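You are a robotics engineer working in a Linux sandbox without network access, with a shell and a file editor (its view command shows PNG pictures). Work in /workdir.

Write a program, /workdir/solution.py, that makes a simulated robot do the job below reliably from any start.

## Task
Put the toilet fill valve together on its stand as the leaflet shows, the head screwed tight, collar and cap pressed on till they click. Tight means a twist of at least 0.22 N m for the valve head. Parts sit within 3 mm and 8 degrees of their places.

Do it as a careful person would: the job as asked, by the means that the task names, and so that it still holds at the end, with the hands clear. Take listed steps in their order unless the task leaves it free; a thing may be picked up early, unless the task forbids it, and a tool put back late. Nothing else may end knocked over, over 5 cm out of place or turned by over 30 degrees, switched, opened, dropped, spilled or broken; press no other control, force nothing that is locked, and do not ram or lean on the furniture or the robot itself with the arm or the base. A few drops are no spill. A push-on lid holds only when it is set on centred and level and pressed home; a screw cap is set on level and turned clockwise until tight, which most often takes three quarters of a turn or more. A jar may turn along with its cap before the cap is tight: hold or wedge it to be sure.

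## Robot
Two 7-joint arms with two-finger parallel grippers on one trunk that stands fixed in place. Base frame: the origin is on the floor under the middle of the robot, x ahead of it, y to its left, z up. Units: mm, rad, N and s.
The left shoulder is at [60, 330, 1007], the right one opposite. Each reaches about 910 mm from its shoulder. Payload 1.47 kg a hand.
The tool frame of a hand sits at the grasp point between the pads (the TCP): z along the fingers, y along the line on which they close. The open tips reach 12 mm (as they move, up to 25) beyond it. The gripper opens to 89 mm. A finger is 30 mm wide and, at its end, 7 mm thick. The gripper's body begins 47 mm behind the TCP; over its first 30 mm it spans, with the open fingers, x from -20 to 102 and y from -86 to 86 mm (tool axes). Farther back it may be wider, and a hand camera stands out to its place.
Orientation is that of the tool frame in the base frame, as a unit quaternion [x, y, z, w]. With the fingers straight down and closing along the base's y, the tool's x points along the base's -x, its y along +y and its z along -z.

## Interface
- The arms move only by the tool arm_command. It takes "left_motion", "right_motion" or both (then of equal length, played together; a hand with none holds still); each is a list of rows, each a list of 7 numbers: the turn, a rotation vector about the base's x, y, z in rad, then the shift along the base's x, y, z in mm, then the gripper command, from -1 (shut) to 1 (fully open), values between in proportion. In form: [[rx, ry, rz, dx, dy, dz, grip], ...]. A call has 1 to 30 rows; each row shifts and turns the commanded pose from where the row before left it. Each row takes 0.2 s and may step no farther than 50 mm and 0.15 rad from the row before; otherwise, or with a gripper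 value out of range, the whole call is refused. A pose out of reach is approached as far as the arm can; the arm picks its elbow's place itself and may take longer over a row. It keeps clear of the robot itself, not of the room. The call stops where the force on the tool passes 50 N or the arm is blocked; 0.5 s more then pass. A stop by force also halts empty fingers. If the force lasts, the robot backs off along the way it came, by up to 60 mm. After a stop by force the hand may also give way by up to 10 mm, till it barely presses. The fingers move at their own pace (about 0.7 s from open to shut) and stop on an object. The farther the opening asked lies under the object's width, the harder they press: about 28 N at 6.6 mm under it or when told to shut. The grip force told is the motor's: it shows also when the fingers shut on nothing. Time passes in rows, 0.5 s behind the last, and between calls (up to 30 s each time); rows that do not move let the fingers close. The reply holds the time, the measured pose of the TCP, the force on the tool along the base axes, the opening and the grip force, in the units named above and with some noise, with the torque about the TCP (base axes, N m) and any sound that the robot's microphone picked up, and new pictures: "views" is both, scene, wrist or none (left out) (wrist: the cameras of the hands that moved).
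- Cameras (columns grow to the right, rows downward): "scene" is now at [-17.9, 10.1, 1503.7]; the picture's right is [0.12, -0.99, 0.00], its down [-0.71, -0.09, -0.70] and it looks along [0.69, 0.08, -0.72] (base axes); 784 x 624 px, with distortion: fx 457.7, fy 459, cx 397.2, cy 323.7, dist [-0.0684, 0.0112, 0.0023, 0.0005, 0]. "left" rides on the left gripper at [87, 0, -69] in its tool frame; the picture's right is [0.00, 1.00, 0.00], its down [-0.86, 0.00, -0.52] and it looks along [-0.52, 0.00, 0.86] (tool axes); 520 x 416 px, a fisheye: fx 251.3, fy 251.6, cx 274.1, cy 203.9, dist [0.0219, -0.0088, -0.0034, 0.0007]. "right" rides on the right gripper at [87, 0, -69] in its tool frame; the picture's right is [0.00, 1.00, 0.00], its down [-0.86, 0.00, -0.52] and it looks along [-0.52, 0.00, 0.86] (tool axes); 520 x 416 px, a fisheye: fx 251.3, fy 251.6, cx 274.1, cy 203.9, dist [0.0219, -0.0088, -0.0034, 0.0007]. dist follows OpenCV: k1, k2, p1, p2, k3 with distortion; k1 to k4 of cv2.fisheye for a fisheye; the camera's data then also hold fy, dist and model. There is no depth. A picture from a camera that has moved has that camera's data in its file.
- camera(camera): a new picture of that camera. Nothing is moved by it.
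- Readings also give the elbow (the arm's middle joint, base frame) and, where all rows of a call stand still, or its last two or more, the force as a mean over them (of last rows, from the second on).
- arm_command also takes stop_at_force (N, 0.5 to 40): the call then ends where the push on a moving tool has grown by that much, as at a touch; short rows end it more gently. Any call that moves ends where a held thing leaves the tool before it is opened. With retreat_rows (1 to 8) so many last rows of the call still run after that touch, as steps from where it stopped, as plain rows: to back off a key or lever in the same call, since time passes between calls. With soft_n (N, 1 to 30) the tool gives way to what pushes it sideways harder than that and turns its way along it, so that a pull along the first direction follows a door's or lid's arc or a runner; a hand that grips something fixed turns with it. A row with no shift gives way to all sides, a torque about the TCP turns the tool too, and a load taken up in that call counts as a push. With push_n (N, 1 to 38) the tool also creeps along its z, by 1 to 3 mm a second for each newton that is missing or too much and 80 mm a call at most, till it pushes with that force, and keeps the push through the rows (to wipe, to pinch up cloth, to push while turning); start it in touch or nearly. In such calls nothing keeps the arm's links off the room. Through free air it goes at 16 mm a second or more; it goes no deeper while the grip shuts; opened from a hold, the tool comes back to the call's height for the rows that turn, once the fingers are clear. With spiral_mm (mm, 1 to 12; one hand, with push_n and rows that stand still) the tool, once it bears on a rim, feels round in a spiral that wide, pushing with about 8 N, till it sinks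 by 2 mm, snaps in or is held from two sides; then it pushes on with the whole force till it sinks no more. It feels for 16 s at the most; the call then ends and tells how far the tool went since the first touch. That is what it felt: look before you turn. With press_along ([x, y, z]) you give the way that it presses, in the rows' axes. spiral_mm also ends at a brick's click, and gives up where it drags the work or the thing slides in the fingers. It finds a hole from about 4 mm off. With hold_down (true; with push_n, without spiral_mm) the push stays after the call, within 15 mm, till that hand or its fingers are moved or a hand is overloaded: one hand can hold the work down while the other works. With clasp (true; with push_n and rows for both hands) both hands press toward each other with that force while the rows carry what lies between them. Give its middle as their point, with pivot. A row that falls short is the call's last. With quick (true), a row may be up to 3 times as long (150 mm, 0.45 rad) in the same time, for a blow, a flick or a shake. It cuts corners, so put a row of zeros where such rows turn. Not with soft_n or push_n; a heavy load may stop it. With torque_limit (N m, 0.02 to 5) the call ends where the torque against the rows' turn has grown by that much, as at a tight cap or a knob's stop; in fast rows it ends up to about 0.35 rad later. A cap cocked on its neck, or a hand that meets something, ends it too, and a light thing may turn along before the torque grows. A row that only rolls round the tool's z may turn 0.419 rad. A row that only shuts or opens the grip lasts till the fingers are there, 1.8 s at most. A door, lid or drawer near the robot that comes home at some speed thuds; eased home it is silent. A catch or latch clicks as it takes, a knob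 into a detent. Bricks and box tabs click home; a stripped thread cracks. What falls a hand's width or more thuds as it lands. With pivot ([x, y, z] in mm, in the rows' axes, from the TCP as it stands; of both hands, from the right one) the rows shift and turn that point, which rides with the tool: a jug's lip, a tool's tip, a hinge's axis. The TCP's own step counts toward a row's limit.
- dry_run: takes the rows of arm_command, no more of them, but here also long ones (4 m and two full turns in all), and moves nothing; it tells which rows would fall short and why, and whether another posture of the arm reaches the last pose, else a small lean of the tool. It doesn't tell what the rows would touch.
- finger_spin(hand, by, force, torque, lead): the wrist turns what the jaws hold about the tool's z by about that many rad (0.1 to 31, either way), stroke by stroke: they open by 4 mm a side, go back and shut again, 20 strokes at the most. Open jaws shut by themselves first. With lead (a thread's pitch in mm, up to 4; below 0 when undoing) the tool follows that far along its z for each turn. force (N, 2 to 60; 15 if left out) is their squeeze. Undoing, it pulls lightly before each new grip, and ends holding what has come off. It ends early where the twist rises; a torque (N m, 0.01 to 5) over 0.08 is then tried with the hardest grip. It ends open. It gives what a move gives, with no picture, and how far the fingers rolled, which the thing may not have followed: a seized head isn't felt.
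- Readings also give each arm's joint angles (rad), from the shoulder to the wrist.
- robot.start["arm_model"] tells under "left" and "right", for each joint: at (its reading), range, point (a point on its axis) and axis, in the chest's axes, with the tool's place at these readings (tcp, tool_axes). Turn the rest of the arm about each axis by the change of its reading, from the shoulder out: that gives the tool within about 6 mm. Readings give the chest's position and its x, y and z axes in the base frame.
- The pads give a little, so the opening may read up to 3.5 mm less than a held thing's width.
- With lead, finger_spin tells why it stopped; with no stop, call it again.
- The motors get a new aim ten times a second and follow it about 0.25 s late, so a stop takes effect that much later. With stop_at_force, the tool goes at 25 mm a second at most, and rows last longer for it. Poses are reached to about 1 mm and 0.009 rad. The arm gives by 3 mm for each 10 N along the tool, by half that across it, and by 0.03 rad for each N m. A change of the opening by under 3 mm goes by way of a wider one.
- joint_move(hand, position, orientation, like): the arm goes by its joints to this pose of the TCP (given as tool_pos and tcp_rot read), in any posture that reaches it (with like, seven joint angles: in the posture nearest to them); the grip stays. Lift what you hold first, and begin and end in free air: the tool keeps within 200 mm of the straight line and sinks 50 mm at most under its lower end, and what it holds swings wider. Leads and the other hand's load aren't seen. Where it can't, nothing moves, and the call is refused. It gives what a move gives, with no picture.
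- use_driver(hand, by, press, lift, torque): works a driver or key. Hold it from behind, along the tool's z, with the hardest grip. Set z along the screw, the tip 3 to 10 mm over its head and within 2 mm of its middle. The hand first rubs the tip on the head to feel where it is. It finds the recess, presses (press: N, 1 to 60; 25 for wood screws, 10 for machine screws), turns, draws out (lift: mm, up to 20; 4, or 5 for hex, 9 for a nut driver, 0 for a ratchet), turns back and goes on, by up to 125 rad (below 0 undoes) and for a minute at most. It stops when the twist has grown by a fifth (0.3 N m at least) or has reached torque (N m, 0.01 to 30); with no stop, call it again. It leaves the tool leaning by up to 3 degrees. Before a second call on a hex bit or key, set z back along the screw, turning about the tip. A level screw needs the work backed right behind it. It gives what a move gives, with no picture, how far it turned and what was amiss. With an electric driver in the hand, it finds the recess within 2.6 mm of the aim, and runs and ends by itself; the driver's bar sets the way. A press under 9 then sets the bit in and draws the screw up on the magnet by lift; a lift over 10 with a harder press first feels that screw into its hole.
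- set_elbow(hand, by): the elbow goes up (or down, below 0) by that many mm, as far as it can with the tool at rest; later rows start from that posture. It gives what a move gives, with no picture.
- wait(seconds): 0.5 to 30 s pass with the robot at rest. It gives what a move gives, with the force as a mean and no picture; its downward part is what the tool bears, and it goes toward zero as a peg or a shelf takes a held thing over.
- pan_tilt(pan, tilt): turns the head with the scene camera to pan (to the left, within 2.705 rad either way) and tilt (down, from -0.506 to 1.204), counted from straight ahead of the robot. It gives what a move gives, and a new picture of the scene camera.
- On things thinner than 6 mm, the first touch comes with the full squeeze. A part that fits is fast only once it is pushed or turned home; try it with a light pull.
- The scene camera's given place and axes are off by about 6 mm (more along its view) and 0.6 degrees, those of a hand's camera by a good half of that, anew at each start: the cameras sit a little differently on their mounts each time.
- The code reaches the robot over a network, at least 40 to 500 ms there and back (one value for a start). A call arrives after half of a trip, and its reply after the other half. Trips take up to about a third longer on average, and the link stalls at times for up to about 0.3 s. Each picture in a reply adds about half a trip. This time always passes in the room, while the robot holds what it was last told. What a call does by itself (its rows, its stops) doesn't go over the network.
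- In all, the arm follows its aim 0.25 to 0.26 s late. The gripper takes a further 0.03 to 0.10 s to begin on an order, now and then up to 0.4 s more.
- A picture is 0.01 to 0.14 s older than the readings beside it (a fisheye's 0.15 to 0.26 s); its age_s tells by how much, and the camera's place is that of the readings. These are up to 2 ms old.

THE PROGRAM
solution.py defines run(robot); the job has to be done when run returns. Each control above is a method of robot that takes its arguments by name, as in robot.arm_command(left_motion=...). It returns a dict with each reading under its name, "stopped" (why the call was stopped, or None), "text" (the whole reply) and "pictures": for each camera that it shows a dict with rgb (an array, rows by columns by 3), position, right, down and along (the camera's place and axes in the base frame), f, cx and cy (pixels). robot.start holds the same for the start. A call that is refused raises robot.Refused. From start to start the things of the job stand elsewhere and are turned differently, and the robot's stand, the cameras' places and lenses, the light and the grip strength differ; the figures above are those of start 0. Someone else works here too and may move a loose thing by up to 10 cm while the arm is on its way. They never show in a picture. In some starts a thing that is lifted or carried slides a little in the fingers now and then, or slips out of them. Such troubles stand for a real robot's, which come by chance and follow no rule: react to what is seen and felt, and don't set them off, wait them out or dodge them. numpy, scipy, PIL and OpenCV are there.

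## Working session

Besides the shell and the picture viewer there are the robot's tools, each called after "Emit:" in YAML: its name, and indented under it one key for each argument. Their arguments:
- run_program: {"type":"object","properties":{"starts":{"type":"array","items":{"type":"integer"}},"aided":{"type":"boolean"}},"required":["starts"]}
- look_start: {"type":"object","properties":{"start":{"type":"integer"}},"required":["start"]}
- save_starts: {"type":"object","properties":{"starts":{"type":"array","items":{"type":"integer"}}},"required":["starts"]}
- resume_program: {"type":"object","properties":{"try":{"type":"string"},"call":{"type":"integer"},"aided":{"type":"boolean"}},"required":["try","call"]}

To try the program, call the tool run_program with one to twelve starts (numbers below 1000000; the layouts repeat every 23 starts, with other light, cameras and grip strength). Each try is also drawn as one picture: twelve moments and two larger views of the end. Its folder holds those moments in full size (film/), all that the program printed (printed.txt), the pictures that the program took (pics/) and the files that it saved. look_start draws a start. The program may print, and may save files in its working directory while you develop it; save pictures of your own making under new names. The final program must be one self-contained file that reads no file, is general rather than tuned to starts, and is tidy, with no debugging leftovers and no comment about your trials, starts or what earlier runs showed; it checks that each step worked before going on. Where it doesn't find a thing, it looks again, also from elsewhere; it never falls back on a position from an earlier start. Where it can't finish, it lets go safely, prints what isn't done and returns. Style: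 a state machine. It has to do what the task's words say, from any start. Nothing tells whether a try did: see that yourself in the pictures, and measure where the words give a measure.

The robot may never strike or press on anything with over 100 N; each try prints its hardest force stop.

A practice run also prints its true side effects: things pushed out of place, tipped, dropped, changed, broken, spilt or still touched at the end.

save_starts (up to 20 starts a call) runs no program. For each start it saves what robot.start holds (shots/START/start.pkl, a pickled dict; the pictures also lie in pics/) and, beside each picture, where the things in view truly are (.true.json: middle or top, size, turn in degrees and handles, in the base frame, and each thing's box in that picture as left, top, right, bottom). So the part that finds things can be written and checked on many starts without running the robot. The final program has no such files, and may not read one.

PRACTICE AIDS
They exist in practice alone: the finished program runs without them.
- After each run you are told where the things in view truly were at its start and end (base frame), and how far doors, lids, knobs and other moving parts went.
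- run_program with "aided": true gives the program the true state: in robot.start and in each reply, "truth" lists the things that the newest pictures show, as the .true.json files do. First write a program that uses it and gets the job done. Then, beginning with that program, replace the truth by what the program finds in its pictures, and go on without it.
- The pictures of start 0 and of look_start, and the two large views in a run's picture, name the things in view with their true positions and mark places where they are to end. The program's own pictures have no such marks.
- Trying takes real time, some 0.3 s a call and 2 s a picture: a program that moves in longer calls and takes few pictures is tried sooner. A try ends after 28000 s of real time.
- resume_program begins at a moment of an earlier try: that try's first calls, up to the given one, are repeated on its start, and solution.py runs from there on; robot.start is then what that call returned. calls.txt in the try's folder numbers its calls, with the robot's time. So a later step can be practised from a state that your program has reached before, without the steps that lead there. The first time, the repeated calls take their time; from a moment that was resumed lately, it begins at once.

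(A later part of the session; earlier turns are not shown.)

```bash
cd /workdir; ls; wc -l src/*.py; cat build.sh ed.py; cat src/a_base.py src/b_arm.py
```

```text
__pycache__
brief.sh
build.sh
calls.sh
caltest.py
cam.py
crops.py
dev.py
devrun.py
ed.py
exp_drop.py
exp_tilt.py
fake.py
last.sh
layouts.py
lib.py
m.png
m2.png
mont.py
mount015.pkl
pics
plantest.py
pose1.py
rect.py
runs
shapeba.py
shots
solution.py
src
src_v1
start0
t.py
valve.py
views.py
why.py
   51 src/a_base.py
  155 src/b_arm.py
  217 src/c_view.py
  124 src/d_things.py
  176 src/e_world.py
  261 src/f_plan.py
  448 src/g_job.py
 1432 total
cat /workdir/src/[a-z]_*.py > /workdir/valve.py
def sub(p,*pairs):
    s=open(p).read()
    for a,b in pairs:
        assert s.count(a)==1,(p,a,s.count(a))
        s=s.replace(a,b)
    open(p,'w').write(s)
def between(p,a,b,new):
    s=open(p).read(); i=s.index(a); j=s.index(b,i) if b else len(s); open(p,'w').write(s[:i]+new+s[j:])
A,B,C,D,E,F,G=('/workdir/src/'+n+'.py' for n in 'a_base b_arm c_view d_things e_world f_plan g_job'.split())
"""Assembles a toilet fill valve on its stand with two arms and their cameras.

Lengths are in mm, angles in rad, forces in N; places are in the robot's base frame.
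"""
from dataclasses import dataclass, field
from itertools import product

import cv2
import numpy as np
from scipy.optimize import least_squares
from scipy.spatial import ConvexHull
from scipy.spatial.transform import Rotation

UP = np.array([0.0, 0.0, 1.0])


# ---------------------------------------------------------------- geometry

def unit(v):
    return v / np.maximum(np.linalg.norm(v, axis=-1, keepdims=True), 1e-12)


def turn(rotvec):
    return Rotation.from_rotvec(rotvec).as_matrix()


def rotvec(matrix):
    return Rotation.from_matrix(matrix).as_rotvec()


def heading(azimuth):
    return np.array([np.cos(azimuth), np.sin(azimuth), 0.0])


def bearing(origin, target):
    return float(np.arctan2(target[1] - origin[1], target[0] - origin[0]))


def apart(a, b):
    """Distance seen from above."""
    return np.linalg.norm(np.asarray(a)[..., :2] - np.asarray(b)[..., :2], axis=-1)


def at_height(place, z):
    return np.array([place[0], place[1], z], float)


def attitude(azimuth, tilt):
    """Tool axes: fingers down, then raised by tilt toward azimuth, camera outward."""
    return turn(UP * azimuth) @ turn([0, -tilt, 0]) @ np.diag([1.0, -1.0, -1.0])


# ---------------------------------------------------------------- arms

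class Trouble(Exception):
    """A step did not work; the job is taken up again from what can be seen."""


class Chain:
    """Kinematics of one arm, for many postures at once."""

    def __init__(self, start, side):
        model = start["arm_model"][side]
        chest, frame = np.array(start["chest position"]), np.array(start["chest axes"])
        self.zero = np.array(model["at"])
        self.low, self.high = np.array(model["range"]).T
        self.points = np.array(model["point"]) @ frame + chest
        self.axes = unit(np.array(model["axis"]) @ frame)
        self.tcp = np.array(model["tcp"]) @ frame + chest
        self.tool = (np.array(model["tool_axes"]) @ frame).T
        self.shoulder = self.points[0]

    def forward(self, q):
        """Tool places, tool axes, and a point and the axis of each joint."""
        rot, shift = np.tile(np.eye(3), (len(q), 1, 1)), np.zeros((len(q), 3))
        points, axes = [], []
        for point, axis, angle in zip(self.points, self.axes, (q - self.zero).T):
            points.append(rot @ point + shift)
            axes.append(rot @ axis)
            step = turn(np.outer(angle, axis))
            shift = shift + np.einsum("nij,nj->ni", rot, point - step @ point)
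            rot = rot @ step
        return rot @ self.tcp + shift, rot @ self.tool, np.stack(points, 1), np.stack(axes, 1)

    def inverse(self, places, rots):
        """Elbow-up postures for tool poses, and which of them are within easy reach."""
        places, rots = np.reshape(places, (-1, 3)), np.reshape(rots, (-1, 3, 3))
        out = places - 200 * rots[:, :, 2] - self.shoulder
        q = np.tile([0, 0.3, 0, 1.7, 0, 0, 0], (len(places), 1))
        q[:, 0] = np.arctan2(out[:, 1], out[:, 0]) * self.axes[0, 2]
        for step in range(60):
            tcp, tool, points, axes = self.forward(q)
            error = np.c_[(places - tcp) / 300, rotvec(rots @ tool.transpose(0, 2, 1))]
            jac = np.concatenate([np.cross(axes, tcp[:, None] - points) / 300, axes], 2)
            jac[:, 2] = 0
            damping = np.eye(6) * (0.1 if step < 8 else 5e-4)
            gram = jac.transpose(0, 2, 1) @ jac + damping
            move = (jac @ np.linalg.solve(gram, error[..., None]))[..., 0]
            move *= np.minimum(1, 0.25 / (np.abs(move).max(1, keepdims=True) + 1e-9))
            q = np.clip(q + move, self.low, self.high)
        easy = (np.linalg.norm(error, axis=1) < 3e-3) & (q[:, 3] > 0.62) & (q[:, 3] < 3.08) & (np.abs(q[:, 4]) < 1.9)
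        return q, easy


class Arm:
    """One arm: its readings, the pose that it was last told, and its moves."""

    def __init__(self, robot, side):
        self.robot, self.side = robot, side
        self.chain = Chain(robot.start, side)
        self.shoulder = self.chain.shoulder
        self.grip = 1.0
        self.heard = ""
        self.mount, self.calibrated, self.calibrations = np.zeros(6), False, 0
        self.load = None        # what it holds, as a Body in the tool's frame
        self.take(robot.start)
        self.settle()
        self.idle, self.parked = self.joints, False     # its posture while the other arm works

    def take(self, reply):
        self.reply = reply
        self.place = np.array(reply[self.side + "_tool_pos"])
        self.rot = Rotation.from_quat(reply[self.side + "_tcp_rot"]).as_matrix()
        self.joints = np.array(reply[self.side + "_joint angles"])
        self.width = reply[self.side + "_grip_width"]
        self.force = np.array(reply.get(self.side + "_mean force", reply[self.side + "_force"]))
        self.torque = np.array(reply[self.side + "_wrist_torque"])
        self.heard += "".join(line for line in reply["text"].split("\n") if line.startswith("heard"))

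    def settle(self):
        self.aim, self.aim_rot = self.place.copy(), self.rot.copy()

    def play(self, rows, **options):
        """Plays rows of turn and shift; tells why they were stopped, if they were."""
        for first in range(0, len(rows), 30):
            motion = [[float(v) for v in row] + [self.grip] for row in rows[first:first + 30]]
            self.take(self.robot.arm_command(**{self.side + "_motion": motion}, **options))
            pivot = self.aim_rot.T @ options.get("pivot", np.zeros(3))
            point = self.aim + self.aim_rot @ pivot
            for row in motion:
                point, self.aim_rot = point + row[3:6], turn(row[:3]) @ self.aim_rot
            self.aim = point - self.aim_rot @ pivot
            if self.reply["stopped"]:
                self.settle()
                return self.reply["stopped"]
        return None

    def slide(self, place, rot=None, step=30.0, **options):
        """Straight move of the tool."""
        shift = place - self.aim
        spin = np.zeros(3) if rot is None else rotvec(rot @ self.aim_rot.T)
        count = int(max(1, np.ceil(np.linalg.norm(shift) / step), np.ceil(np.linalg.norm(spin) / 0.13)))
        return self.play([np.r_[spin, shift] / count] * count, **options)

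    def swing(self, place, rot):
        """Move by the joints into the elbow-up posture for a pose."""
        q, _ = self.chain.inverse(place, rot)
        self.take(self.robot.joint_move(hand=self.side, position=place.tolist(), like=q[0].tolist(),
                                        orientation=Rotation.from_matrix(rot).as_quat().tolist()))
        self.aim, self.aim_rot = place.copy(), rot.copy()
        if self.reply["stopped"]:
            self.settle()
        return self.reply["stopped"]

    def trim(self, place, within):
        """Small moves until the measured place is the wanted one."""
        for _ in range(3):
            if np.linalg.norm((place - self.place) / within) < 1:
                return
            self.slide(self.aim + 0.7 * (place - self.place))

    def relax(self):
        """Takes the load off the tool."""
        self.slide(self.place)

    def bear_down(self, force):
        """Small moves until the tool pushes down with a force, and with little to the side."""
        for _ in range(6):
            self.rest()
            excess = self.force - UP * force
            if abs(excess[2]) < 1 + force / 15 and np.hypot(*excess[:2]) < 2.5 + force / 10:
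                return
            self.slide(self.aim + np.clip(excess * [0.35, 0.35, 0.9], -8, 8))

    def twist(self, angle, step, **options):
        """Turns the tool about the upright through the TCP, clockwise from above."""
        count = int(np.ceil(abs(angle) / step))
        return self.play([np.r_[-UP * angle / count, 0, 0, 0]] * count, **options)

    def rest(self):
        self.take(self.robot.wait(seconds=0.5))

    def open_to(self, width):
        self.grip = float(np.clip(width / 44.5 - 1, -1, 1))
        self.play([np.zeros(6)])

    def look(self):
        self.rest()
        return View(self.robot.camera(camera=self.side)["pictures"][self.side], self.mount, self)

    def carry(self, body):
        self.load = Body(body.shape, (body.foot - self.place) @ self.rot, self.rot.T @ body.rot)

    def carried(self):
        return Body(self.load.shape, self.place + self.rot @ self.load.foot, self.rot @ self.load.rot)
```

```bash
cd /workdir; cat src/c_view.py src/d_things.py
```

```text
# ---------------------------------------------------------------- pictures

def finger_tip(width):
    """How far the finger tips reach beyond the TCP at an opening."""
    return np.sqrt(55.0 ** 2 - (width / 2 - 8.9) ** 2) - 30.0


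def box(xs, ys, zs):
    return np.array(list(product(xs, ys, zs)), float)


def pick_pixels(image, pixels):
    """Values of an image at an array of pixel places."""
    flat = pixels.reshape(len(pixels), -1, 2).astype(np.float32)
    return cv2.remap(image, flat, None, cv2.INTER_LINEAR).reshape(pixels.shape[:-1] + image.shape[2:])


class View:
    """A picture with its camera; mount is the camera's turn and shift from its given place."""

    def __init__(self, picture, mount=np.zeros(6), arm=None):
        self.image = cv2.GaussianBlur(picture["rgb"].astype(np.float32), (0, 0), 0.6)
        self.given = (np.array(picture["position"], float),
                      np.array([picture["right"], picture["down"], picture["along"]], float))
        self.focal = np.array([picture["f"], picture.get("fy", picture["f"])])
        self.centre = np.array([picture["cx"], picture["cy"]])
        self.dist = np.array(picture.get("dist", np.zeros(5)), float)
        self.fisheye = picture.get("model") == "fisheye"
        self.remount(mount)
        self.free = self.free_pixels(arm)

    def remount(self, mount):
        place, axes = self.given
        self.place, self.axes = place + mount[3:] @ axes, turn(mount[:3]) @ axes

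    def project(self, points):
        local = (points - self.place) @ self.axes.T
        flat, k = local[..., :2], self.dist
        if self.fisheye:
            angle = np.arctan2(np.linalg.norm(flat, axis=-1), local[..., 2])[..., None]
            flat = unit(flat) * angle * np.polyval([*k[3::-1], 1], angle ** 2)
        else:
            flat = np.clip(flat / np.maximum(local[..., 2:], 1.0), -2, 2)
            square = np.sum(flat ** 2, axis=-1, keepdims=True)
            skew = k[[3, 2]]
            flat = flat * (np.polyval([k[4], k[1], k[0], 1], square) + 2 * (flat @ skew)[..., None]) + square * skew
        return flat * self.focal + self.centre

    def free_pixels(self, arm):
        """One where the picture shows the room, not the lens's rim or the camera's own hand."""
        free = np.zeros(self.image.shape[:2], np.float32)
        free[3:-3, 3:-3] = 1
        if self.fisheye:
            rows, columns = np.indices(free.shape)
            free[np.hypot(columns - self.centre[0], rows - self.centre[1]) > 1.05 * self.focal[0]] = 0
        if arm is not None:
            half, tip = arm.width / 2, finger_tip(arm.width)
            finger = box((-16, 16), (half - 0.5, half + 13), (tip + 1, tip - 40))
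            link = np.r_[box((-18, 18), (max(half - 6, 6), half + 18), (tip - 34,)), box((-18, 18), (8, 90), (-62,))]
            for corners in (finger, finger * [1, -1, 1], link, link * [1, -1, 1], box((-20, 29), (-55, 55), (-45, -90))):
                between = np.linspace(corners[:, None], corners[None], 7).reshape(-1, 3)
                pixels = self.project(between @ arm.rot.T + arm.place)
                cv2.fillConvexPoly(free, cv2.convexHull(pixels.round().astype(np.int32)), 0)
        return free


# ---------------------------------------------------------------- round things and their outlines

class Shape:
    """A solid of revolution: its section as (radius, height) corners, and the corners that show as rims."""

    def __init__(self, section, rims):
        self.section, self.rims = np.array(section, float), np.array(rims, float)
        self.radius, self.height = self.section.max(0)
        self.solid = np.zeros((int(self.height * 4) + 9, int(self.radius * 4) + 9), np.uint8)
        cv2.fillPoly(self.solid, [(self.section * 4 + [0, 4]).round().astype(np.int32)], 1)
        self.solid = cv2.erode(self.solid, np.ones((5, 5), np.uint8))

    def rim_lines(self):
        """Points on the rims, and the rims' directions there."""
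        ring = np.array([heading(angle) for angle in np.linspace(0, 2 * np.pi, 60, endpoint=False)])
        points = np.concatenate([ring * radius + UP * height for radius, height in self.rims])
        return points, np.cross(UP, points)

    def side_lines(self, eye):
        """Points on the lines where an eye sees the outer walls end, and the lines' directions."""
        points, ways = [np.zeros((0, 3))], [np.zeros((0, 3))]
        for (radius, height), (wider, higher) in zip(self.section, np.diff(self.section, axis=0)):
            grazing = (radius + wider * (eye[2] - height) / max(higher, 1)) / np.hypot(*eye[:2])
            for side in (1, -1) if higher > 5 and abs(grazing) < 0.9 else ():
                out = heading(bearing((0, 0), eye) + side * np.arccos(grazing))
                shares = np.linspace(0.1, 0.9, int(higher / 1.5))[:, None]
                points.append(out * (radius + wider * shares) + UP * (height + higher * shares))
                ways.append(out * wider + UP * higher + 0 * shares)
        return np.concatenate(points), np.concatenate(ways)

    def holds(self, points):
        """Which of these points, in the shape's own frame, lie inside it."""
        column = np.minimum(np.hypot(points[..., 0], points[..., 1]) * 4, self.solid.shape[1] - 1)
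        row = np.clip(points[..., 2] * 4 + 4.5, 0, self.solid.shape[0] - 1)
        return self.solid[row.astype(int), column.astype(int)] > 0


@dataclass
class Body:
    """A shape with the middle of its foot at a place, its axis along the last column of rot."""
    shape: Shape
    foot: np.ndarray
    rot: np.ndarray = field(default_factory=lambda: np.eye(3))

    def world(self, points):
        return points @ self.rot.T + self.foot

    def hides(self, points, eye):
        """Which of these points it hides from an eye."""
        ways, size = unit(eye - points), np.hypot(self.shape.radius, self.shape.height / 2)
        nearest = np.sum((self.world(UP * self.shape.height / 2) - points) * ways, 1, keepdims=True)
        first, last = np.maximum(nearest - size, 0.5), np.maximum(nearest + size, 0.5)
        depths = first + (last - first) * np.linspace(0, 1, int(40 + size / 2)) ** 1.5
        rays = points[:, None] + ways[:, None] * depths[..., None]
        return self.shape.holds((rays - self.foot) @ self.rot).any(1)

    def lowest(self):
        """The height of its lowest point."""
        rise = self.rot[2, 2]
        return self.foot[2] + (self.shape.section @ [-np.sqrt(max(1 - rise ** 2, 0)), rise]).min()

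    def outline(self, view, others=()):
        """Visible points of its edges, in its own frame, and the edges' normals in the picture."""
        points, ways = self.shape.rim_lines()
        if abs(self.rot[2, 2]) < 0.9:
            points, ways = map(np.concatenate, zip((points, ways), self.shape.side_lines((view.place - self.foot) @ self.rot)))
        pixels = view.project(self.world(points))
        along = unit(view.project(self.world(points + 0.01 * ways)) - pixels)
        seen = pick_pixels(view.free, pixels) > 0.99
        for body in (self, *others):
            seen &= ~body.hides(self.world(points), view.place)
        return points[seen], along[seen, ::-1] * [1, -1]


def contrast(view, pixels, normals):
    """Change of colour across a line through each pixel, as a share of the brightness there."""
    ahead, behind = (pick_pixels(view.image, pixels + side * normals) for side in (0.6, -0.6))
    return np.linalg.norm(ahead - behind, axis=-1) / np.sqrt(60 * (ahead + behind).mean(-1) + 600)


def nearest_edges(view, pixels, normals, reach):
    """The edge near each pixel along its normal, and a weight for it."""
    offsets = np.arange(-reach - 0.5, reach + 0.6, 0.5)
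    steps = contrast(view, pixels[:, None] + normals[:, None] * offsets[:, None], normals[:, None])
    before, middle, after = steps[:, :-2], steps[:, 1:-1], steps[:, 2:]
    peaks = middle * (middle >= before) * (middle > after) * np.exp(-(offsets[1:-1] / reach) ** 2)
    best = np.arange(len(pixels)), peaks.argmax(1)
    bend = np.minimum(before + after - 2 * middle, -1e-6)[best]
    found = offsets[1:-1][best[1]] + np.clip(0.25 * (before - after)[best] / bend, -0.25, 0.25)
    weights = np.clip((middle[best] - 0.025) / 0.1, 0, 1) * (peaks[best] > 0)
    return pixels + normals * found[:, None], weights


def edge_score(view, body, others=()):
    """How well a body's outline lies on edges, from 0 to 1."""
    points, normals = body.outline(view, others)
    if len(points) < 12:
        return 0.0
    return float(nearest_edges(view, view.project(body.world(points)), normals, 1.5)[1].mean())


def best_shift(view, bodies, others, reach):
    """The level shift of these bodies, up to reach, that lays their outlines best on edges."""
    outlines = [body.outline(view, [b for b in (*bodies, *others) if b is not body]) for body in bodies]
    points = np.concatenate([body.world(outline[0]) for body, outline in zip(bodies, outlines)])
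    normals = np.concatenate([outline[1] for outline in outlines])
    if len(points) < 12:
        return np.zeros(3)
    steps = np.linspace(-reach, reach, 2 * int(min(reach * 1.5, 20)) + 1)
    shifts = box(steps, steps, [0])
    pixels = view.project(points + shifts[:, None])
    scores = np.tanh(contrast(view, pixels, normals) / 0.12) * pick_pixels(view.free, pixels)
    return shifts[scores.mean(1).argmax()]


def softened(misses):
    """Misses in pixels, scaled for a least-squares fit so that the large ones count for little."""
    return 0.5 * np.sign(misses) * np.sqrt(np.log1p((misses / 0.4) ** 2))


def fit_outlines(arrange, slack, others=()):
    """Fits parameters, each expected within its slack of zero, so that outlines lie on edges.

    arrange(parameters) gives a list of (view, bodies). Returns the parameters and
    the share of the outlines that found an edge.
    """
    slack = np.asarray(slack, float)
    values, support = np.zeros(len(slack)), 0.0

    def sightings(parameters):
        return [(view, body, bodies) for view, bodies in arrange(parameters) for body in bodies]

    def misses(parameters):
        return [np.sum((view.project(body.world(points)) - edges) * normals, 1)
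                for (view, body, _), (points, normals, edges, _) in zip(sightings(parameters), matches)]

    for reach in (3.0, 2.0, 1.5, 1.5):
        matches = []
        for view, body, bodies in sightings(values):
            points, normals = body.outline(view, [b for b in (*bodies, *others) if b is not body])
            found = nearest_edges(view, view.project(body.world(points)), normals, reach) if len(points) else (normals, [])
            matches.append((points, normals, *found))
        weights = np.concatenate([match[3] for match in matches])
        if weights.sum() < 10:
            return values, 0.0
        values = least_squares(lambda v: np.r_[softened(np.concatenate(misses(v)) * weights), v / slack],
                               values, x_scale=slack, max_nfev=12).x
        support = float(np.mean((np.abs(np.concatenate(misses(values))) < 0.8) & (weights > 0.15)))
    return values, support


# ---------------------------------------------------------------- the things of the job

@dataclass(eq=False)
class Kind:
    """What a thing looks like and, for a part, how it is held and where it goes."""
    name: str
    shape: Shape
    colour: tuple       # log brightness, red over green and blue over green, against the table
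    face: tuple         # inner radius, outer radius and height of the face that shows from above
    width: float = 0    # between the pads
    low: float = 0      # the fingers' lowest corner, above the foot
    entry: float = 0    # height of the foot above the table where the part meets the stack
    rest: float = 0     # where it comes to rest by itself
    seat: float = 0     # where it is home
    fixing: str = ""

    @property
    def ring(self):
        return self.entry - self.rest > 50

    @property
    def face_points(self):
        inner, outer, height = self.face
        return np.array([heading(a) * r + UP * height for a in np.arange(0, 6.2, 0.4) for r in np.linspace(inner, outer, 3)])


STAND = Kind("stand",
             Shape([(0, 0), (58, 0), (58, 13), (54, 20), (11.8, 20), (11.8, 165), (7.2, 165), (7.2, 141), (0, 141)],
                   [(58, 0), (58, 13.2), (11.9, 165), (7.2, 165)]),
             (-0.62, -0.17, 0.15), (30, 54, 20))
HOLDER = Kind("filter holder", Shape([(0, 0), (31, 0), (31, 17), (0, 17)], []), (-0.35, 0.23, -0.37), (9, 21, 17))
WASHER = Kind("cone washer",
              Shape([(12.5, 0), (22, 0), (22, 6.5), (16.5, 14), (12.5, 14)],
                    [(21.8, 0), (21.8, 6.5), (12.5, 14), (12.5, 0)]),
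              (-1.25, 0.01, 0.0), (13, 21, 10), width=43, low=2, entry=165, rest=20, seat=20)
COLLAR = Kind("lock collar",
              Shape([(12.3, 0), (19.5, 0), (19.5, 16), (12.3, 16)], [(19.5, 16), (12.3, 16)]),
              (0.17, -0.01, 0.01), (13.5, 18.5, 16), width=38.5, low=2.5, entry=165, rest=37, seat=35, fixing="click")
CUP = Kind("float cup",
           Shape([(13, 0), (27.4, 0), (27.4, 49.6), (15, 50), (13, 48)], [(27.4, 49.6), (12.9, 48), (27.4, 0), (13, 0)]),
           (-0.27, 0.22, -0.72), (16, 26, 50), width=54, low=20, entry=165, rest=51, seat=51)
FILTER = Kind("inlet filter",
              Shape([(0, 0), (6.3, 0), (6.3, 20), (10.2, 20), (10.2, 29), (0, 29)], [(10.2, 28.7), (10, 20)]),
              (-0.44, -0.52, 0.07), (0, 8.5, 29), width=20.4, low=21.5, entry=165, rest=145, seat=145)
HEAD = Kind("valve head",
            Shape([(0, 0), (22, 0), (22, 20), (23.5, 23), (18.5, 28), (18.8, 34), (15, 34), (15, 28), (0, 28)],
                  [(23.5, 23), (18.8, 33.7), (15, 33.7), (22, 0), (2.9, 28.3)]),
            (-0.57, -0.04, 0.09), (0, 20, 29), width=46, low=8, entry=165, rest=158, seat=152, fixing="screw")
SEAL = Kind("valve seal",
            Shape([(0, 0), (14, 0), (14, 2.5), (6, 2.5), (6, 17), (0, 17)], [(13.9, 2), (5.6, 16)]),
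            (-1.09, 0.84, -0.10), (0, 11.5, 4), width=12.6, low=7.5, entry=186, rest=180, seat=180)
CAP = Kind("valve cap",
           Shape([(0, 0), (23.7, 0), (23.7, 24.5), (14, 27), (0, 28)], [(23.6, 24.5), (23.8, 0)]),
           (-0.61, 0.30, 0.53), (0, 21, 26), width=47.5, low=8, entry=186, rest=177, seat=176, fixing="click")
PARTS = (WASHER, COLLAR, CUP, FILTER, HEAD, SEAL, CAP)     # in the leaflet's order
THINGS = (STAND, HOLDER) + PARTS
CELL = 2.5


def annulus(inner, outer):
    steps = np.arange(-int(outer / CELL) - 1, int(outer / CELL) + 2) * CELL
    radii = np.hypot(steps[:, None], steps)
    kernel = np.clip((outer - radii) / CELL + 0.5, 0, 1) * np.clip((radii - inner) / CELL + 0.5 + (inner == 0), 0, 1)
    return (kernel / kernel.sum()).astype(np.float32)


class Colours:
    """A picture's colours as they differ from the table's, which is sampled at the given places."""

    def __init__(self, view, table_places):
        log = np.log(view.image + 8)
        tone = np.dstack([log.mean(2), log[..., 0] - log[..., 1], log[..., 2] - log[..., 1]])
        pixels = view.project(table_places)
        samples = pick_pixels(tone, pixels)[pick_pixels(view.free, pixels) > 0.99]
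        if len(samples) < 30:
            samples = tone[::16, ::16][view.free[::16, ::16] > 0]
        near = np.linalg.norm((samples[:, None] - samples[::5]) / [0.15, 0.03, 0.03], axis=2) < 1
        tone -= np.median(samples[near[:, near.sum(0).argmax()]], 0)
        plain = (np.abs(tone[..., 1:]) < 0.05).all(2) & (np.abs(tone[..., 0] + 0.1) < 0.35)
        weight = plain * view.free
        light = cv2.blur(weight * tone[..., 0], (61, 61)) / (cv2.blur(weight, (61, 61)) + 0.02)
        tone[..., 0] -= np.minimum(light, 0.08)
        self.view, self.table = view, weight * (np.abs(tone[..., 0] + 0.1) < 0.18)
        odds = {kind: self.odds(tone, kind.colour) for kind in THINGS}
        total = sum(odds.values()) + sum(self.odds(tone, (shade, 0, 0)) for shade in (-0.03, -0.25, -0.5)) + 0.01
        self.likeness = {kind: (odds[kind] / total * view.free).astype(np.float32) for kind in THINGS}

    @staticmethod
    def odds(tone, colour):
        vivid = np.hypot(*colour[1:])
        spread = [0.03 + 0.2 * abs(colour[0]) + 0.2 * vivid, 0.03 + 0.17 * vivid, 0.03 + 0.17 * vivid]
        misfit = (tone - np.float32(colour)) / np.float32(spread)
        return np.exp(-0.5 * np.einsum("ijk,ijk->ij", misfit, misfit))

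    def shares(self, kind, foot):
        """How much plain table shows where this thing's face would be, and how much of that is in view."""
        pixels = self.view.project(foot + kind.face_points)
        table = pick_pixels(self.table, pixels) * (1 - pick_pixels(self.likeness[kind], pixels))
        return table.mean(), pick_pixels(self.view.free, pixels).mean()

    def shown(self, kind, body, others):
        """How much the visible part of a body's face has the colour of its kind."""
        points = body.world(kind.face_points)
        pixels = self.view.project(points)
        seen = pick_pixels(self.view.free, pixels) > 0.99
        for other in others:
            seen &= ~other.hides(points, self.view.place)
        return np.sum(pick_pixels(self.likeness[kind], pixels) * seen) / max(seen.sum(), 10)

    def spots(self, kind, middle, reach):
        """Where, within reach of a place on the table, this kind of thing shows: (score, foot), best first."""
        inner, outer, height = kind.face
        steps = np.arange(-reach - 2 * outer, reach + 2 * outer, CELL)
        feet = box(steps, steps, [0]).reshape(len(steps), -1, 3) + middle
        pixels = self.view.project(feet + UP * height)
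        like, table, free = (pick_pixels(image, pixels) for image in (self.likeness[kind], self.table, self.view.free))
        face, around = annulus(inner, outer), annulus(kind.shape.radius + 6, kind.shape.radius + 20)
        seen = np.maximum(cv2.filter2D(free, -1, around), 0.5)
        score = cv2.filter2D(like, -1, face) - cv2.filter2D(like, -1, around) / seen
        score *= np.clip(cv2.filter2D(table, -1, around) / seen / 0.6, 0.2, 1)
        peaks = (score > 0.15) & (score == cv2.dilate(score, np.ones((13, 13))))
        return sorted(zip(score[peaks].tolist(), feet[peaks]), key=lambda spot: -spot[0])[:4]
```

```bash
cd /workdir; cat src/e_world.py
```

```text
# ---------------------------------------------------------------- where things are

@dataclass(eq=False)
class Guess:
    foot: np.ndarray
    evidence: float


class World:
    """What is known of the table, the loose things on it and the stack on the stand."""

    def __init__(self, pan):
        self.table = 740.0      # a usual table, until the hand cameras have measured it
        self.ahead = pan
        self.guesses = {kind: [] for kind in THINGS}
        self.vacated = []       # where parts stood before they were taken
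        self.stack = {}         # the parts on the stand, with the heights of their feet

    def best(self, kind):
        return max(self.guesses[kind], key=lambda guess: guess.evidence, default=None)

    def where(self, kind):
        best = self.best(kind)
        return at_height(best.foot, self.table) if best and best.evidence > 0.25 else None

    def loose(self):
        places = {kind: self.where(kind) for kind in THINGS if kind not in self.stack}
        return {kind: foot for kind, foot in places.items() if foot is not None}

    def spread(self):
        """Places on the table where things stand or stood."""
        return np.array([self.middle(), *self.loose().values(), *self.vacated])

    def note(self, kind, foot):
        self.guesses[kind] = [] if foot is None else [Guess(foot, 1.5)]

    def doubt(self, kind):
        """Drops the best guess at where a thing is."""
        self.guesses[kind] = [guess for guess in self.guesses[kind] if guess is not self.best(kind)]

    def middle(self):
        stand = self.where(STAND)
        return heading(self.ahead) * 700 + UP * self.table if stand is None else stand

    def stack_bodies(self, foot):
        return [Body(STAND.shape, foot)] + [Body(kind.shape, foot + UP * height) for kind, height in self.stack.items()]

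    def stack_height(self):
        return max([STAND.shape.height] + [height + kind.shape.height for kind, height in self.stack.items()])

    def colours(self, view):
        around = bearing((0, 0), self.middle()) + np.linspace(-0.45, 0.45, 30)
        return Colours(view, np.array([heading(a) * d + UP * self.table for a in around for d in range(580, 800, 18)]))

    def observe(self, view, kinds, held=(), rough=False):
        """Weighs a picture's evidence on where these things are, and tells which of them it shows.

        A rough picture only adds hints.
        """
        colours, shown = self.colours(view), []
        for kind in kinds:
            guesses, sightings = self.guesses[kind], self.sightings(colours, kind, held)
            seen_again = []
            for score, foot in sightings:
                near = [guess for guess in guesses if apart(guess.foot, foot) < (40 if rough else 14)]
                if not near:
                    near = [Guess(foot, 0.0)]
                    guesses += near
                elif not rough and score > min(0.35, near[0].evidence / 2):
                    near[0].foot = foot
                near[0].evidence = min(near[0].evidence + score * (0.6 if rough else 1), 2.0)
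                seen_again.append(near[0])
            if rough:
                continue
            best = max([score for score, _ in sightings], default=0)
            for guess in guesses:
                if guess not in seen_again:
                    table, free = colours.shares(kind, at_height(guess.foot, self.table))
                    if table > 0.8:
                        guess.evidence = 0
                    elif free > 0.8 and best > 0.4:
                        guess.evidence = min(guess.evidence, best / 2)
            guesses[:] = [guess for guess in guesses if guess.evidence > 0]
            if self.best(kind) in seen_again:
                shown.append(kind)
        return shown

    def sightings(self, colours, kind, held):
        """Places with a thing's colour, scored by how well its outline fits there."""
        found = []
        for score, foot in colours.spots(kind, self.middle(), 560):
            if kind is STAND:
                foot, support = locate(colours.view, self.stack_bodies(foot), held, 12)
                score *= np.sqrt(support)
            elif kind is not HOLDER:
                foot, support = locate(colours.view, [Body(kind.shape, foot)], held, 5)
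                score *= support
            if score > 0.12:
                found.append((score, foot))
        return found

    def height_on_stand(self, view, kind, low, high):
        """How high, between two heights, a part sits on the stand if it shows there; refines the stand's place too."""
        colours, foot = self.colours(view), self.where(STAND)

        def bodies(shift, height):
            stack = {**self.stack, kind: height}
            return [Body(each.shape, foot + shift + UP * z) for each, z in {STAND: 0, **stack}.items()]

        shift = best_shift(view, bodies(0, low)[:-1], bodies(0, low)[-1:], 6)
        scores = {}
        for height in np.arange(low, high + 0.1, 1.5):
            *below, part = bodies(shift, height)
            scores[height] = colours.shown(kind, part, below) * edge_score(view, part, below)
        height = max(scores, key=scores.get)
        if scores[height] < 0.12:
            return None
        values, _ = fit_outlines(lambda v: [(view, bodies(shift + [*v[:2], 0], height + v[2]))], [3, 3, 1.5])
        self.note(STAND, foot + shift + [*values[:2], 0])
        return float(np.clip(height + values[2], low, high))


def locate(view, bodies, others, reach):
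    """Slides upright bodies together over the table till their outlines fit; gives the first one's foot."""
    def moved(shift):
        return [Body(body.shape, body.foot + shift, body.rot) for body in bodies]

    rough = best_shift(view, bodies, others, reach)
    fine, support = fit_outlines(lambda v: [(view, moved(rough + [*v, 0]))], [4, 4], others)
    return bodies[0].foot + rough + [*fine, 0], support


def fit_held(view, body, hinge):
    """Where a held part is in the picture: it may have shifted, and pivoted about the line between the pads."""
    def posed(v):
        rot = turn(hinge * v[3])
        middle = body.world(UP * body.shape.height / 2)
        return Body(body.shape, middle + v[:3] + rot @ (body.foot - middle), rot @ body.rot)

    rough = np.r_[best_shift(view, [body], (), 3), 0]
    fine, support = fit_outlines(lambda v: [(view, [posed(rough + v)])], [1.5, 1.5, 0.5, 0.004])
    return posed(rough + fine), support


def trace(view, foot, bodies_at, reach):
    """Points on the stack's rims, from its foot, and the pixels where a picture shows them."""
    near, _ = locate(view, bodies_at(foot), (), reach)

    def posed(v):
        rot = turn([v[3], v[4], 0])
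        return [Body(body.shape, near + v[:3] + rot @ (body.foot - near), rot) for body in bodies_at(near)]

    bodies = posed(fit_outlines(lambda v: [(view, posed(v))], [6, 6, 8, 0.02, 0.02])[0])
    outlines = [body.outline(view, [b for b in bodies if b is not body])[0] for body in bodies]
    points = np.concatenate([plain.world(points) for plain, points in zip(bodies_at(np.zeros(3)), outlines)])
    return points, view.project(np.concatenate([body.world(points) for body, points in zip(bodies, outlines)]))


def calibrate(views, foot, bodies_at, table_slack):
    """A hand camera's true mount and the stand's foot, from pictures of the stand; also the misfit in pixels."""
    def misses(v):
        for view in views:
            view.remount(v[:6])
        return [(view.project(points + foot + v[6:]) - pixels).ravel() / np.sqrt(len(points))
                for view, (points, pixels) in zip(views, traces)]

    def weighed(v):
        return np.concatenate([2.5 * miss / (1 + miss @ miss) ** 0.25 for miss in misses(v)] + [v / slack])

    slack, values = np.array([0.007] * 3 + [3.5, 3.5, 6, 30, 30, table_slack]), np.zeros(9)
    for reach in (14, 6, 3):
        traces = [trace(view, foot + values[6:], bodies_at, reach) for view in views]
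        values = least_squares(weighed, values, x_scale=slack).x
        misfit = np.linalg.norm(np.concatenate(misses(values))) / np.sqrt(len(views))
    return values[:6], foot + values[6:], misfit
```

```bash
cd /workdir; cat src/f_plan.py
```

```text
# ---------------------------------------------------------------- planning

RING_TILT = 1.1     # flat enough for the hand camera to pass the tube on the way down
TILTS = {1.1: 0.0, 0.85: 0.3, 0.6: 1.0, 0.45: 1.3, 0.3: 1.5, 0.0: 2.0}     # with their costs
PLAY = 14           # the fingers open by this much more than a part is wide
LIFT = 45           # of the hand between two strokes on the valve head
HIGH = 270          # above the table, a height from which the hand can go anywhere


def filled(corners, count=5):
    """Points spread over a solid with these corners."""
    return np.unique(np.linspace(corners[:, None], corners[None], count).reshape(-1, 3).round(), axis=0)


def hand_points(width):
    """Points of the hand, in the tool's frame, at an opening."""
    half, tip = width / 2, finger_tip(width)
    knuckle = (54 + 0.37 * width, -46 - 0.28 * width)
    finger = np.r_[filled(box((-15, 15), (half, half + 7), (tip, tip - 12)), 3),
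                   filled(box((-15, 15), (half, half + 13), (tip - 12, tip - 42)), 3),
                   filled(np.r_[box((-15, 15), (half + 13,), (tip - 42,)), box((-9, 9), knuckle[:1], knuckle[1:])])]
    shell = np.r_[box((-24, 24), (-48, 48), (-47,)), box((-36, 36), (-42, 42), (-150,))]
    return np.r_[finger, finger * [1, -1, 1], filled(shell, 9), filled(box((-55,), (-17, 17), (-84, -120))),
                 filled(box((72, 102), (-17, 17), (-62, -100)), 3)]


def link_balls(arm, q):
    """Middles and radii of balls that cover the arm from the elbow to the flange."""
    tcp, tool, points, axes = arm.chain.forward(q)
    along, wrist, elbow, across = tool[:, :, 2], points[:, 5], points[:, 3], axes[:, 5]
    middles = [tcp - 170 * along, tcp - 225 * along, wrist - 15 * along, wrist + 65 * across, wrist - 65 * across]
    middles += [wrist + share * (elbow - wrist) for share in (0.3, 0.55, 0.8, 1.0)]
    return np.stack(middles, 1), np.array([42, 48, 52, 45, 45, 70, 90, 100, 100])


def grasp_offset(kind, tilt):
    """How far the part's axis is ahead of the TCP, and its foot below it."""
    tip = finger_tip(kind.width)
    ahead = max(0.0, tip * np.sin(tilt) - 15 * np.cos(tilt) - 3)
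    return ahead, kind.low + tip * np.cos(tilt) + 15 * np.sin(tilt)


@dataclass
class Hold:
    """One way to come at a part or at the stand."""
    arm: Arm
    tilt: float
    azimuth: float
    top: float = 0      # above the table, the height that the hand comes down from
    cost: float = 0

    @property
    def rot(self):
        return attitude(self.azimuth, self.tilt)

    def tcp(self, kind, foot):
        ahead, below = grasp_offset(kind, self.tilt)
        return foot - heading(self.azimuth) * ahead + UP * below


class Planner:
    """Finds ways for the hands that keep clear of the things, the other arm and the room."""

    def __init__(self, world, arms):
        self.world, self.arms = world, arms

    def other(self, arm):
        return next(each for each in self.arms if each is not arm)

    def obstacles(self, without=(), berth=0):
        """Upright cylinders as x, y, radius, top."""
        rows = [(0, 0, 0, -1e3)]
        for kind, foot in self.world.loose().items():
            if kind is STAND and kind not in without:
                rows += [(*foot[:2], 58, foot[2] + 20), (*foot[:2], 28 + berth, foot[2] + self.world.stack_height())]
            elif kind not in without:
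                rows.append((*foot[:2], kind.shape.radius, foot[2] + kind.shape.height))
        return np.array(rows)

    def inside_room(self, joints):
        """How well elbow and wrist keep to the ground plan that the robot and the things span: it holds no wall."""
        corners = [arm.shoulder[:2] - [behind, 0] for arm in self.arms for behind in (0, 200)]
        edges = ConvexHull(np.r_[corners, self.world.spread()[:, :2]]).equations
        return 25 - (joints[:, [3, 5], :2] @ edges[:, :2].T + edges[:, 2]).max((1, 2))

    def gaps(self, arm, q, width, obstacles, load=None):
        """The least gap between the arm and the things, the table or the other arm, in each posture."""
        tcp, tool, _, _ = arm.chain.forward(q)
        hand = hand_points(width)
        if load is not None:
            hand = np.r_[hand, load.world(box(*[(-load.shape.radius, load.shape.radius)] * 2, (0,)) * 0.8)]
        balls, radii = link_balls(arm, q)
        points = np.concatenate([hand @ tool.transpose(0, 2, 1) + tcp[:, None], balls], 1)
        sizes = np.r_[np.zeros(len(hand)), radii]
        beside = apart(points[:, :, None], obstacles) - obstacles[:, 2]
        above = points[:, :, 2:] - obstacles[:, 3]
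        gaps = np.hypot(np.maximum(beside, 0), np.maximum(above, 0)) + np.minimum(np.maximum(beside, above), 0)
        other = self.other(arm)
        idle, idle_radii = link_balls(other, other.idle[None])
        idle, idle_radii = np.r_[idle[0], [3 * idle[0, 0] - 2 * idle[0, 1]]], np.r_[idle_radii, 105]
        to_other = np.linalg.norm(points[:, :, None] - idle, axis=3) - idle_radii
        to_table = (balls[..., 2] - radii).min(1) - self.world.table + 5
        return np.minimum((np.minimum(gaps.min(2), to_other.min(2)) - sizes).min(1), to_table)

    def clearance(self, arm, q, width, obstacles):
        """The gaps of these postures, but less where the arm reaches out into the unknown room."""
        to_room = self.inside_room(arm.chain.forward(q)[2])
        return np.minimum(self.gaps(arm, q, width, obstacles), np.where(to_room > 0, np.inf, 18 + to_room))

    def holds(self, kind, foot, arm, tilts, without, top):
        """For each tilt, the best way for an arm to hold a part with its foot at a place."""
        radial = bearing(arm.shoulder, foot)
        ways = [Hold(arm, tilt, radial + swerve, top, TILTS[tilt] / 2 + 3 * abs(swerve) * (0.3 + tilt))
                for tilt in tilts for swerve in np.arange(-6, 7) * (0.15 if tilt > 0.4 else 0.25)]
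        rots, lows = [way.rot for way in ways], np.array([way.tcp(kind, foot) for way in ways])
        highs = lows + UP * (self.world.table + top - lows[:, 2:])
        (low, low_easy), (high, high_easy) = (arm.chain.inverse(places, rots) for places in (lows, highs))
        straight = np.array([way.azimuth == radial for way in ways])
        bent = (low[:, 5] * high[:, 5] > 0) & (np.minimum(abs(low[:, 5]), abs(high[:, 5])) > 0.25)
        obstacles = self.obstacles(without)
        gaps = np.minimum(*(self.clearance(arm, q, kind.width + PLAY, obstacles) for q in (low, high)))
        strain = np.maximum(np.maximum(abs(low[:, 3] - 2), abs(high[:, 3] - 2)) - 0.8, 0)
        best = {}
        for way, good, gap, extra in zip(ways, low_easy & high_easy & (straight | bent), gaps, strain):
            way.cost += 0.25 * max(16 - gap, 0) + 2 * max(5 - gap, 0) + 3 * extra
            if good and gap > 1 and (way.tilt not in best or way.cost < best[way.tilt].cost):
                best[way.tilt] = way
        return best

    def picks(self, kind, foot):
        for top in (200, 120):
            ways = {(arm, tilt): way for arm in self.arms for tilt, way in self.holds(kind, foot, arm, TILTS, [kind], top).items()}
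            if ways:
                break
        return ways

    def fittings(self, kind):
        seat = self.world.where(STAND) + UP * kind.rest
        tilts = (RING_TILT,) if kind.ring else tuple(TILTS)
        return {(arm, tilt): way for arm in self.arms if arm.calibrated
                for tilt, way in self.holds(kind, seat, arm, tilts, [kind, STAND], HIGH - 15).items()}

    def fitting(self, kind):
        """The best hold on a part that is on the stand."""
        ways = self.fittings(kind).values()
        if not ways:
            raise Trouble("the stand is out of reach")
        return min(ways, key=lambda way: way.cost + 0.5 * way.arm.parked)

    @staticmethod
    def pair(takes, gives):
        """The cheapest two holds with the same arm and tilt, or None."""
        pairs = [(takes[key], gives[key]) for key in takes if key in gives]
        return min(pairs, key=lambda pair: pair[0].cost + pair[1].cost + 0.5 * pair[0].arm.parked, default=None)

    def room_at(self, kind, spots):
        """The gap between a part, if it stood there, and the other things."""
        others = self.obstacles([kind])
        return (apart(spots[..., None, :], others) - others[:, 2]).min(-1) - kind.shape.radius

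    def free_spots(self, kind, near):
        """Empty places among the things, where the table must be; those near a place first."""
        feet = self.world.spread()[:, :2]
        edges = ConvexHull(feet, qhull_options="QJ").equations
        spots = box(*[np.arange(low, high, 20) for low, high in zip(feet.min(0), feet.max(0))], [self.world.table])
        gaps = self.room_at(kind, spots)
        good = ((spots[:, :2] @ edges[:, :2].T + edges[:, 2]).max(1) < 0) & (gaps > 25)
        order = np.argsort((apart(spots, near) - 3 * np.minimum(gaps, 70))[good])
        return spots[good][order]

    def relay(self, kind, takes, gives):
        """Holds and a spot to put the part down on, from where it can go to the stand; or None."""
        for spot in self.free_spots(kind, self.world.where(kind))[:120:2]:
            there = self.picks(kind, spot)
            first, second = self.pair(takes, there), self.pair(there, gives)
            if first and second:
                return (*first, spot)
        return None

    def aside(self, kind, arm, tilt):
        """A hold and a spot to put down a part that is held at a tilt, near where it came from."""
        for spot in self.free_spots(kind, self.world.vacated[-1])[:120:2]:
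            hold = self.holds(kind, spot, arm, [tilt], [kind], 200).get(tilt)
            if hold:
                return hold, spot
        raise Trouble(f"no free spot for the {kind.name}")

    def outermost(self, arm):
        """The place among the things that lies farthest out on this arm's side."""
        return max(self.world.spread(), key=lambda foot: bearing(arm.shoulder, foot) * arm.shoulder[1])

    def parking(self, arm):
        """A pose out of the other arm's way, as high and as far back as the elbow has room for."""
        azimuth = bearing(arm.shoulder, self.outermost(arm))
        poses = [(arm.shoulder + heading(azimuth) * 420 + UP * up, attitude(azimuth, tilt))
                 for up, tilt in ((250, 0.6), (195, 0.35), (145, 0))]
        roomy = self.inside_room(arm.chain.forward(arm.chain.inverse(*zip(*poses))[0])[2]) > 0
        return poses[np.argmax(roomy) if roomy.any() else -1]

    def lookout(self, arm, target):
        """A pose from which the hand camera sees the table round a place."""
        azimuth, reach = bearing(arm.shoulder, target), np.clip(apart(arm.shoulder, target) - 120, 480, 620)
        return at_height(arm.shoulder + heading(azimuth) * reach, self.world.table + HIGH), attitude(azimuth, 0.8)

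    def stand_views(self, arm):
        """Poses within reach from which the hand camera sees the stand from different sides."""
        top = self.world.where(STAND) + UP * self.world.stack_height()
        radial = bearing(arm.shoulder, top)
        poses = [(top - heading(radial + swerve) * back + UP * up, attitude(radial + swerve, tilt))
                 for swerve, tilt, back, up in ((0, 0.4, 120, 70), (0.8, 0.4, 100, 70), (-0.8, 0.4, 100, 70),
                                                (-0.45, 1.0, 60, 55), (0.45, 1.0, 60, 55), (0, 1.1, 40, 45))]
        q, easy = arm.chain.inverse(*zip(*poses))
        good = easy & (self.clearance(arm, q, arm.width, self.obstacles()) > 18)
        return [pose for pose, usable in zip(poses, good) if usable]

    def viewpoint(self, hold, kind):
        """A place short of the stand from which the hand camera sees it past a held part."""
        over = hold.tcp(kind, self.world.where(STAND) + UP * (kind.entry + 20))
        places = over - np.outer((100, 85, 70, 55, 40), heading(hold.azimuth))
        q, easy = hold.arm.chain.inverse(places, [hold.rot] * len(places))
        return places[np.argmax(easy & (self.clearance(hold.arm, q, 89, self.obstacles()) > 18))]

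    def stroke(self):
        """The hold on the valve head that leaves the widest turn to both sides, and that turn."""
        foot = self.world.where(STAND) + UP * HEAD.rest
        obstacles, swerves, options = self.obstacles([STAND]), np.arange(-15, 16) * 0.1, []
        for arm, tilt in product(self.arms, (0.0, 0.15, 0.3, 0.45, 0.6, 0.75)):
            hold = Hold(arm, tilt, bearing(arm.shoulder, foot))
            rots, good = [turn(UP * swerve) @ hold.rot for swerve in swerves], True
            for lift in (0, LIFT):
                q, easy = arm.chain.inverse([hold.tcp(HEAD, foot) + UP * lift] * len(rots), rots)
                good &= easy & (q[:, 3] > 0.7) & (q[:, 5] > 0.3) & (self.clearance(arm, q, HEAD.width + PLAY, obstacles) > 10)
            reach = np.abs(swerves[~good]).min(initial=1.6) - 0.1
            if arm.calibrated and reach > 0.15:
                options.append((reach - tilt - 0.1 * arm.parked, hold, reach))
        if not options:
            raise Trouble("the valve head is out of reach for turning")
        return max(options, key=lambda option: option[0])[1:]

    def ladder(self, arm, place, rot):
        """For each of a row of levels, the highest place within reach over a place, and the posture there."""
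        levels = np.maximum(self.world.table + np.arange(60, HIGH + 100, 30), place[2])
        places = np.array([at_height(place, level) for level in (place[2], *levels)])
        q, easy = arm.chain.inverse(places, [rot] * len(places))
        rungs = np.maximum.accumulate(np.arange(len(places)) * easy)[1:]
        return zip(places[rungs], q[rungs])

    def way(self, arm, place, rot):
        """A start and an end, over the tool and over a place, between which the arm can swing: low, but clear."""
        obstacles, options = self.obstacles(berth=90), []
        for (start, first), (end, last) in zip(self.ladder(arm, arm.aim, arm.aim_rot), self.ladder(arm, place, rot)):
            path = np.linspace(first if start[2] > arm.aim[2] else arm.joints, last, 16)[1:]
            gap = self.gaps(arm, path, arm.width, obstacles, arm.load).min()
            if gap > 18:
                return start, end
            options.append((gap, start, end, path))
        _, start, end, path = max(options, key=lambda option: option[0])
        if self.gaps(arm, path, arm.width, self.obstacles(), arm.load).min() < 2:
            raise Trouble(f"no free way for the {arm.side} arm")
        return start, end
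```

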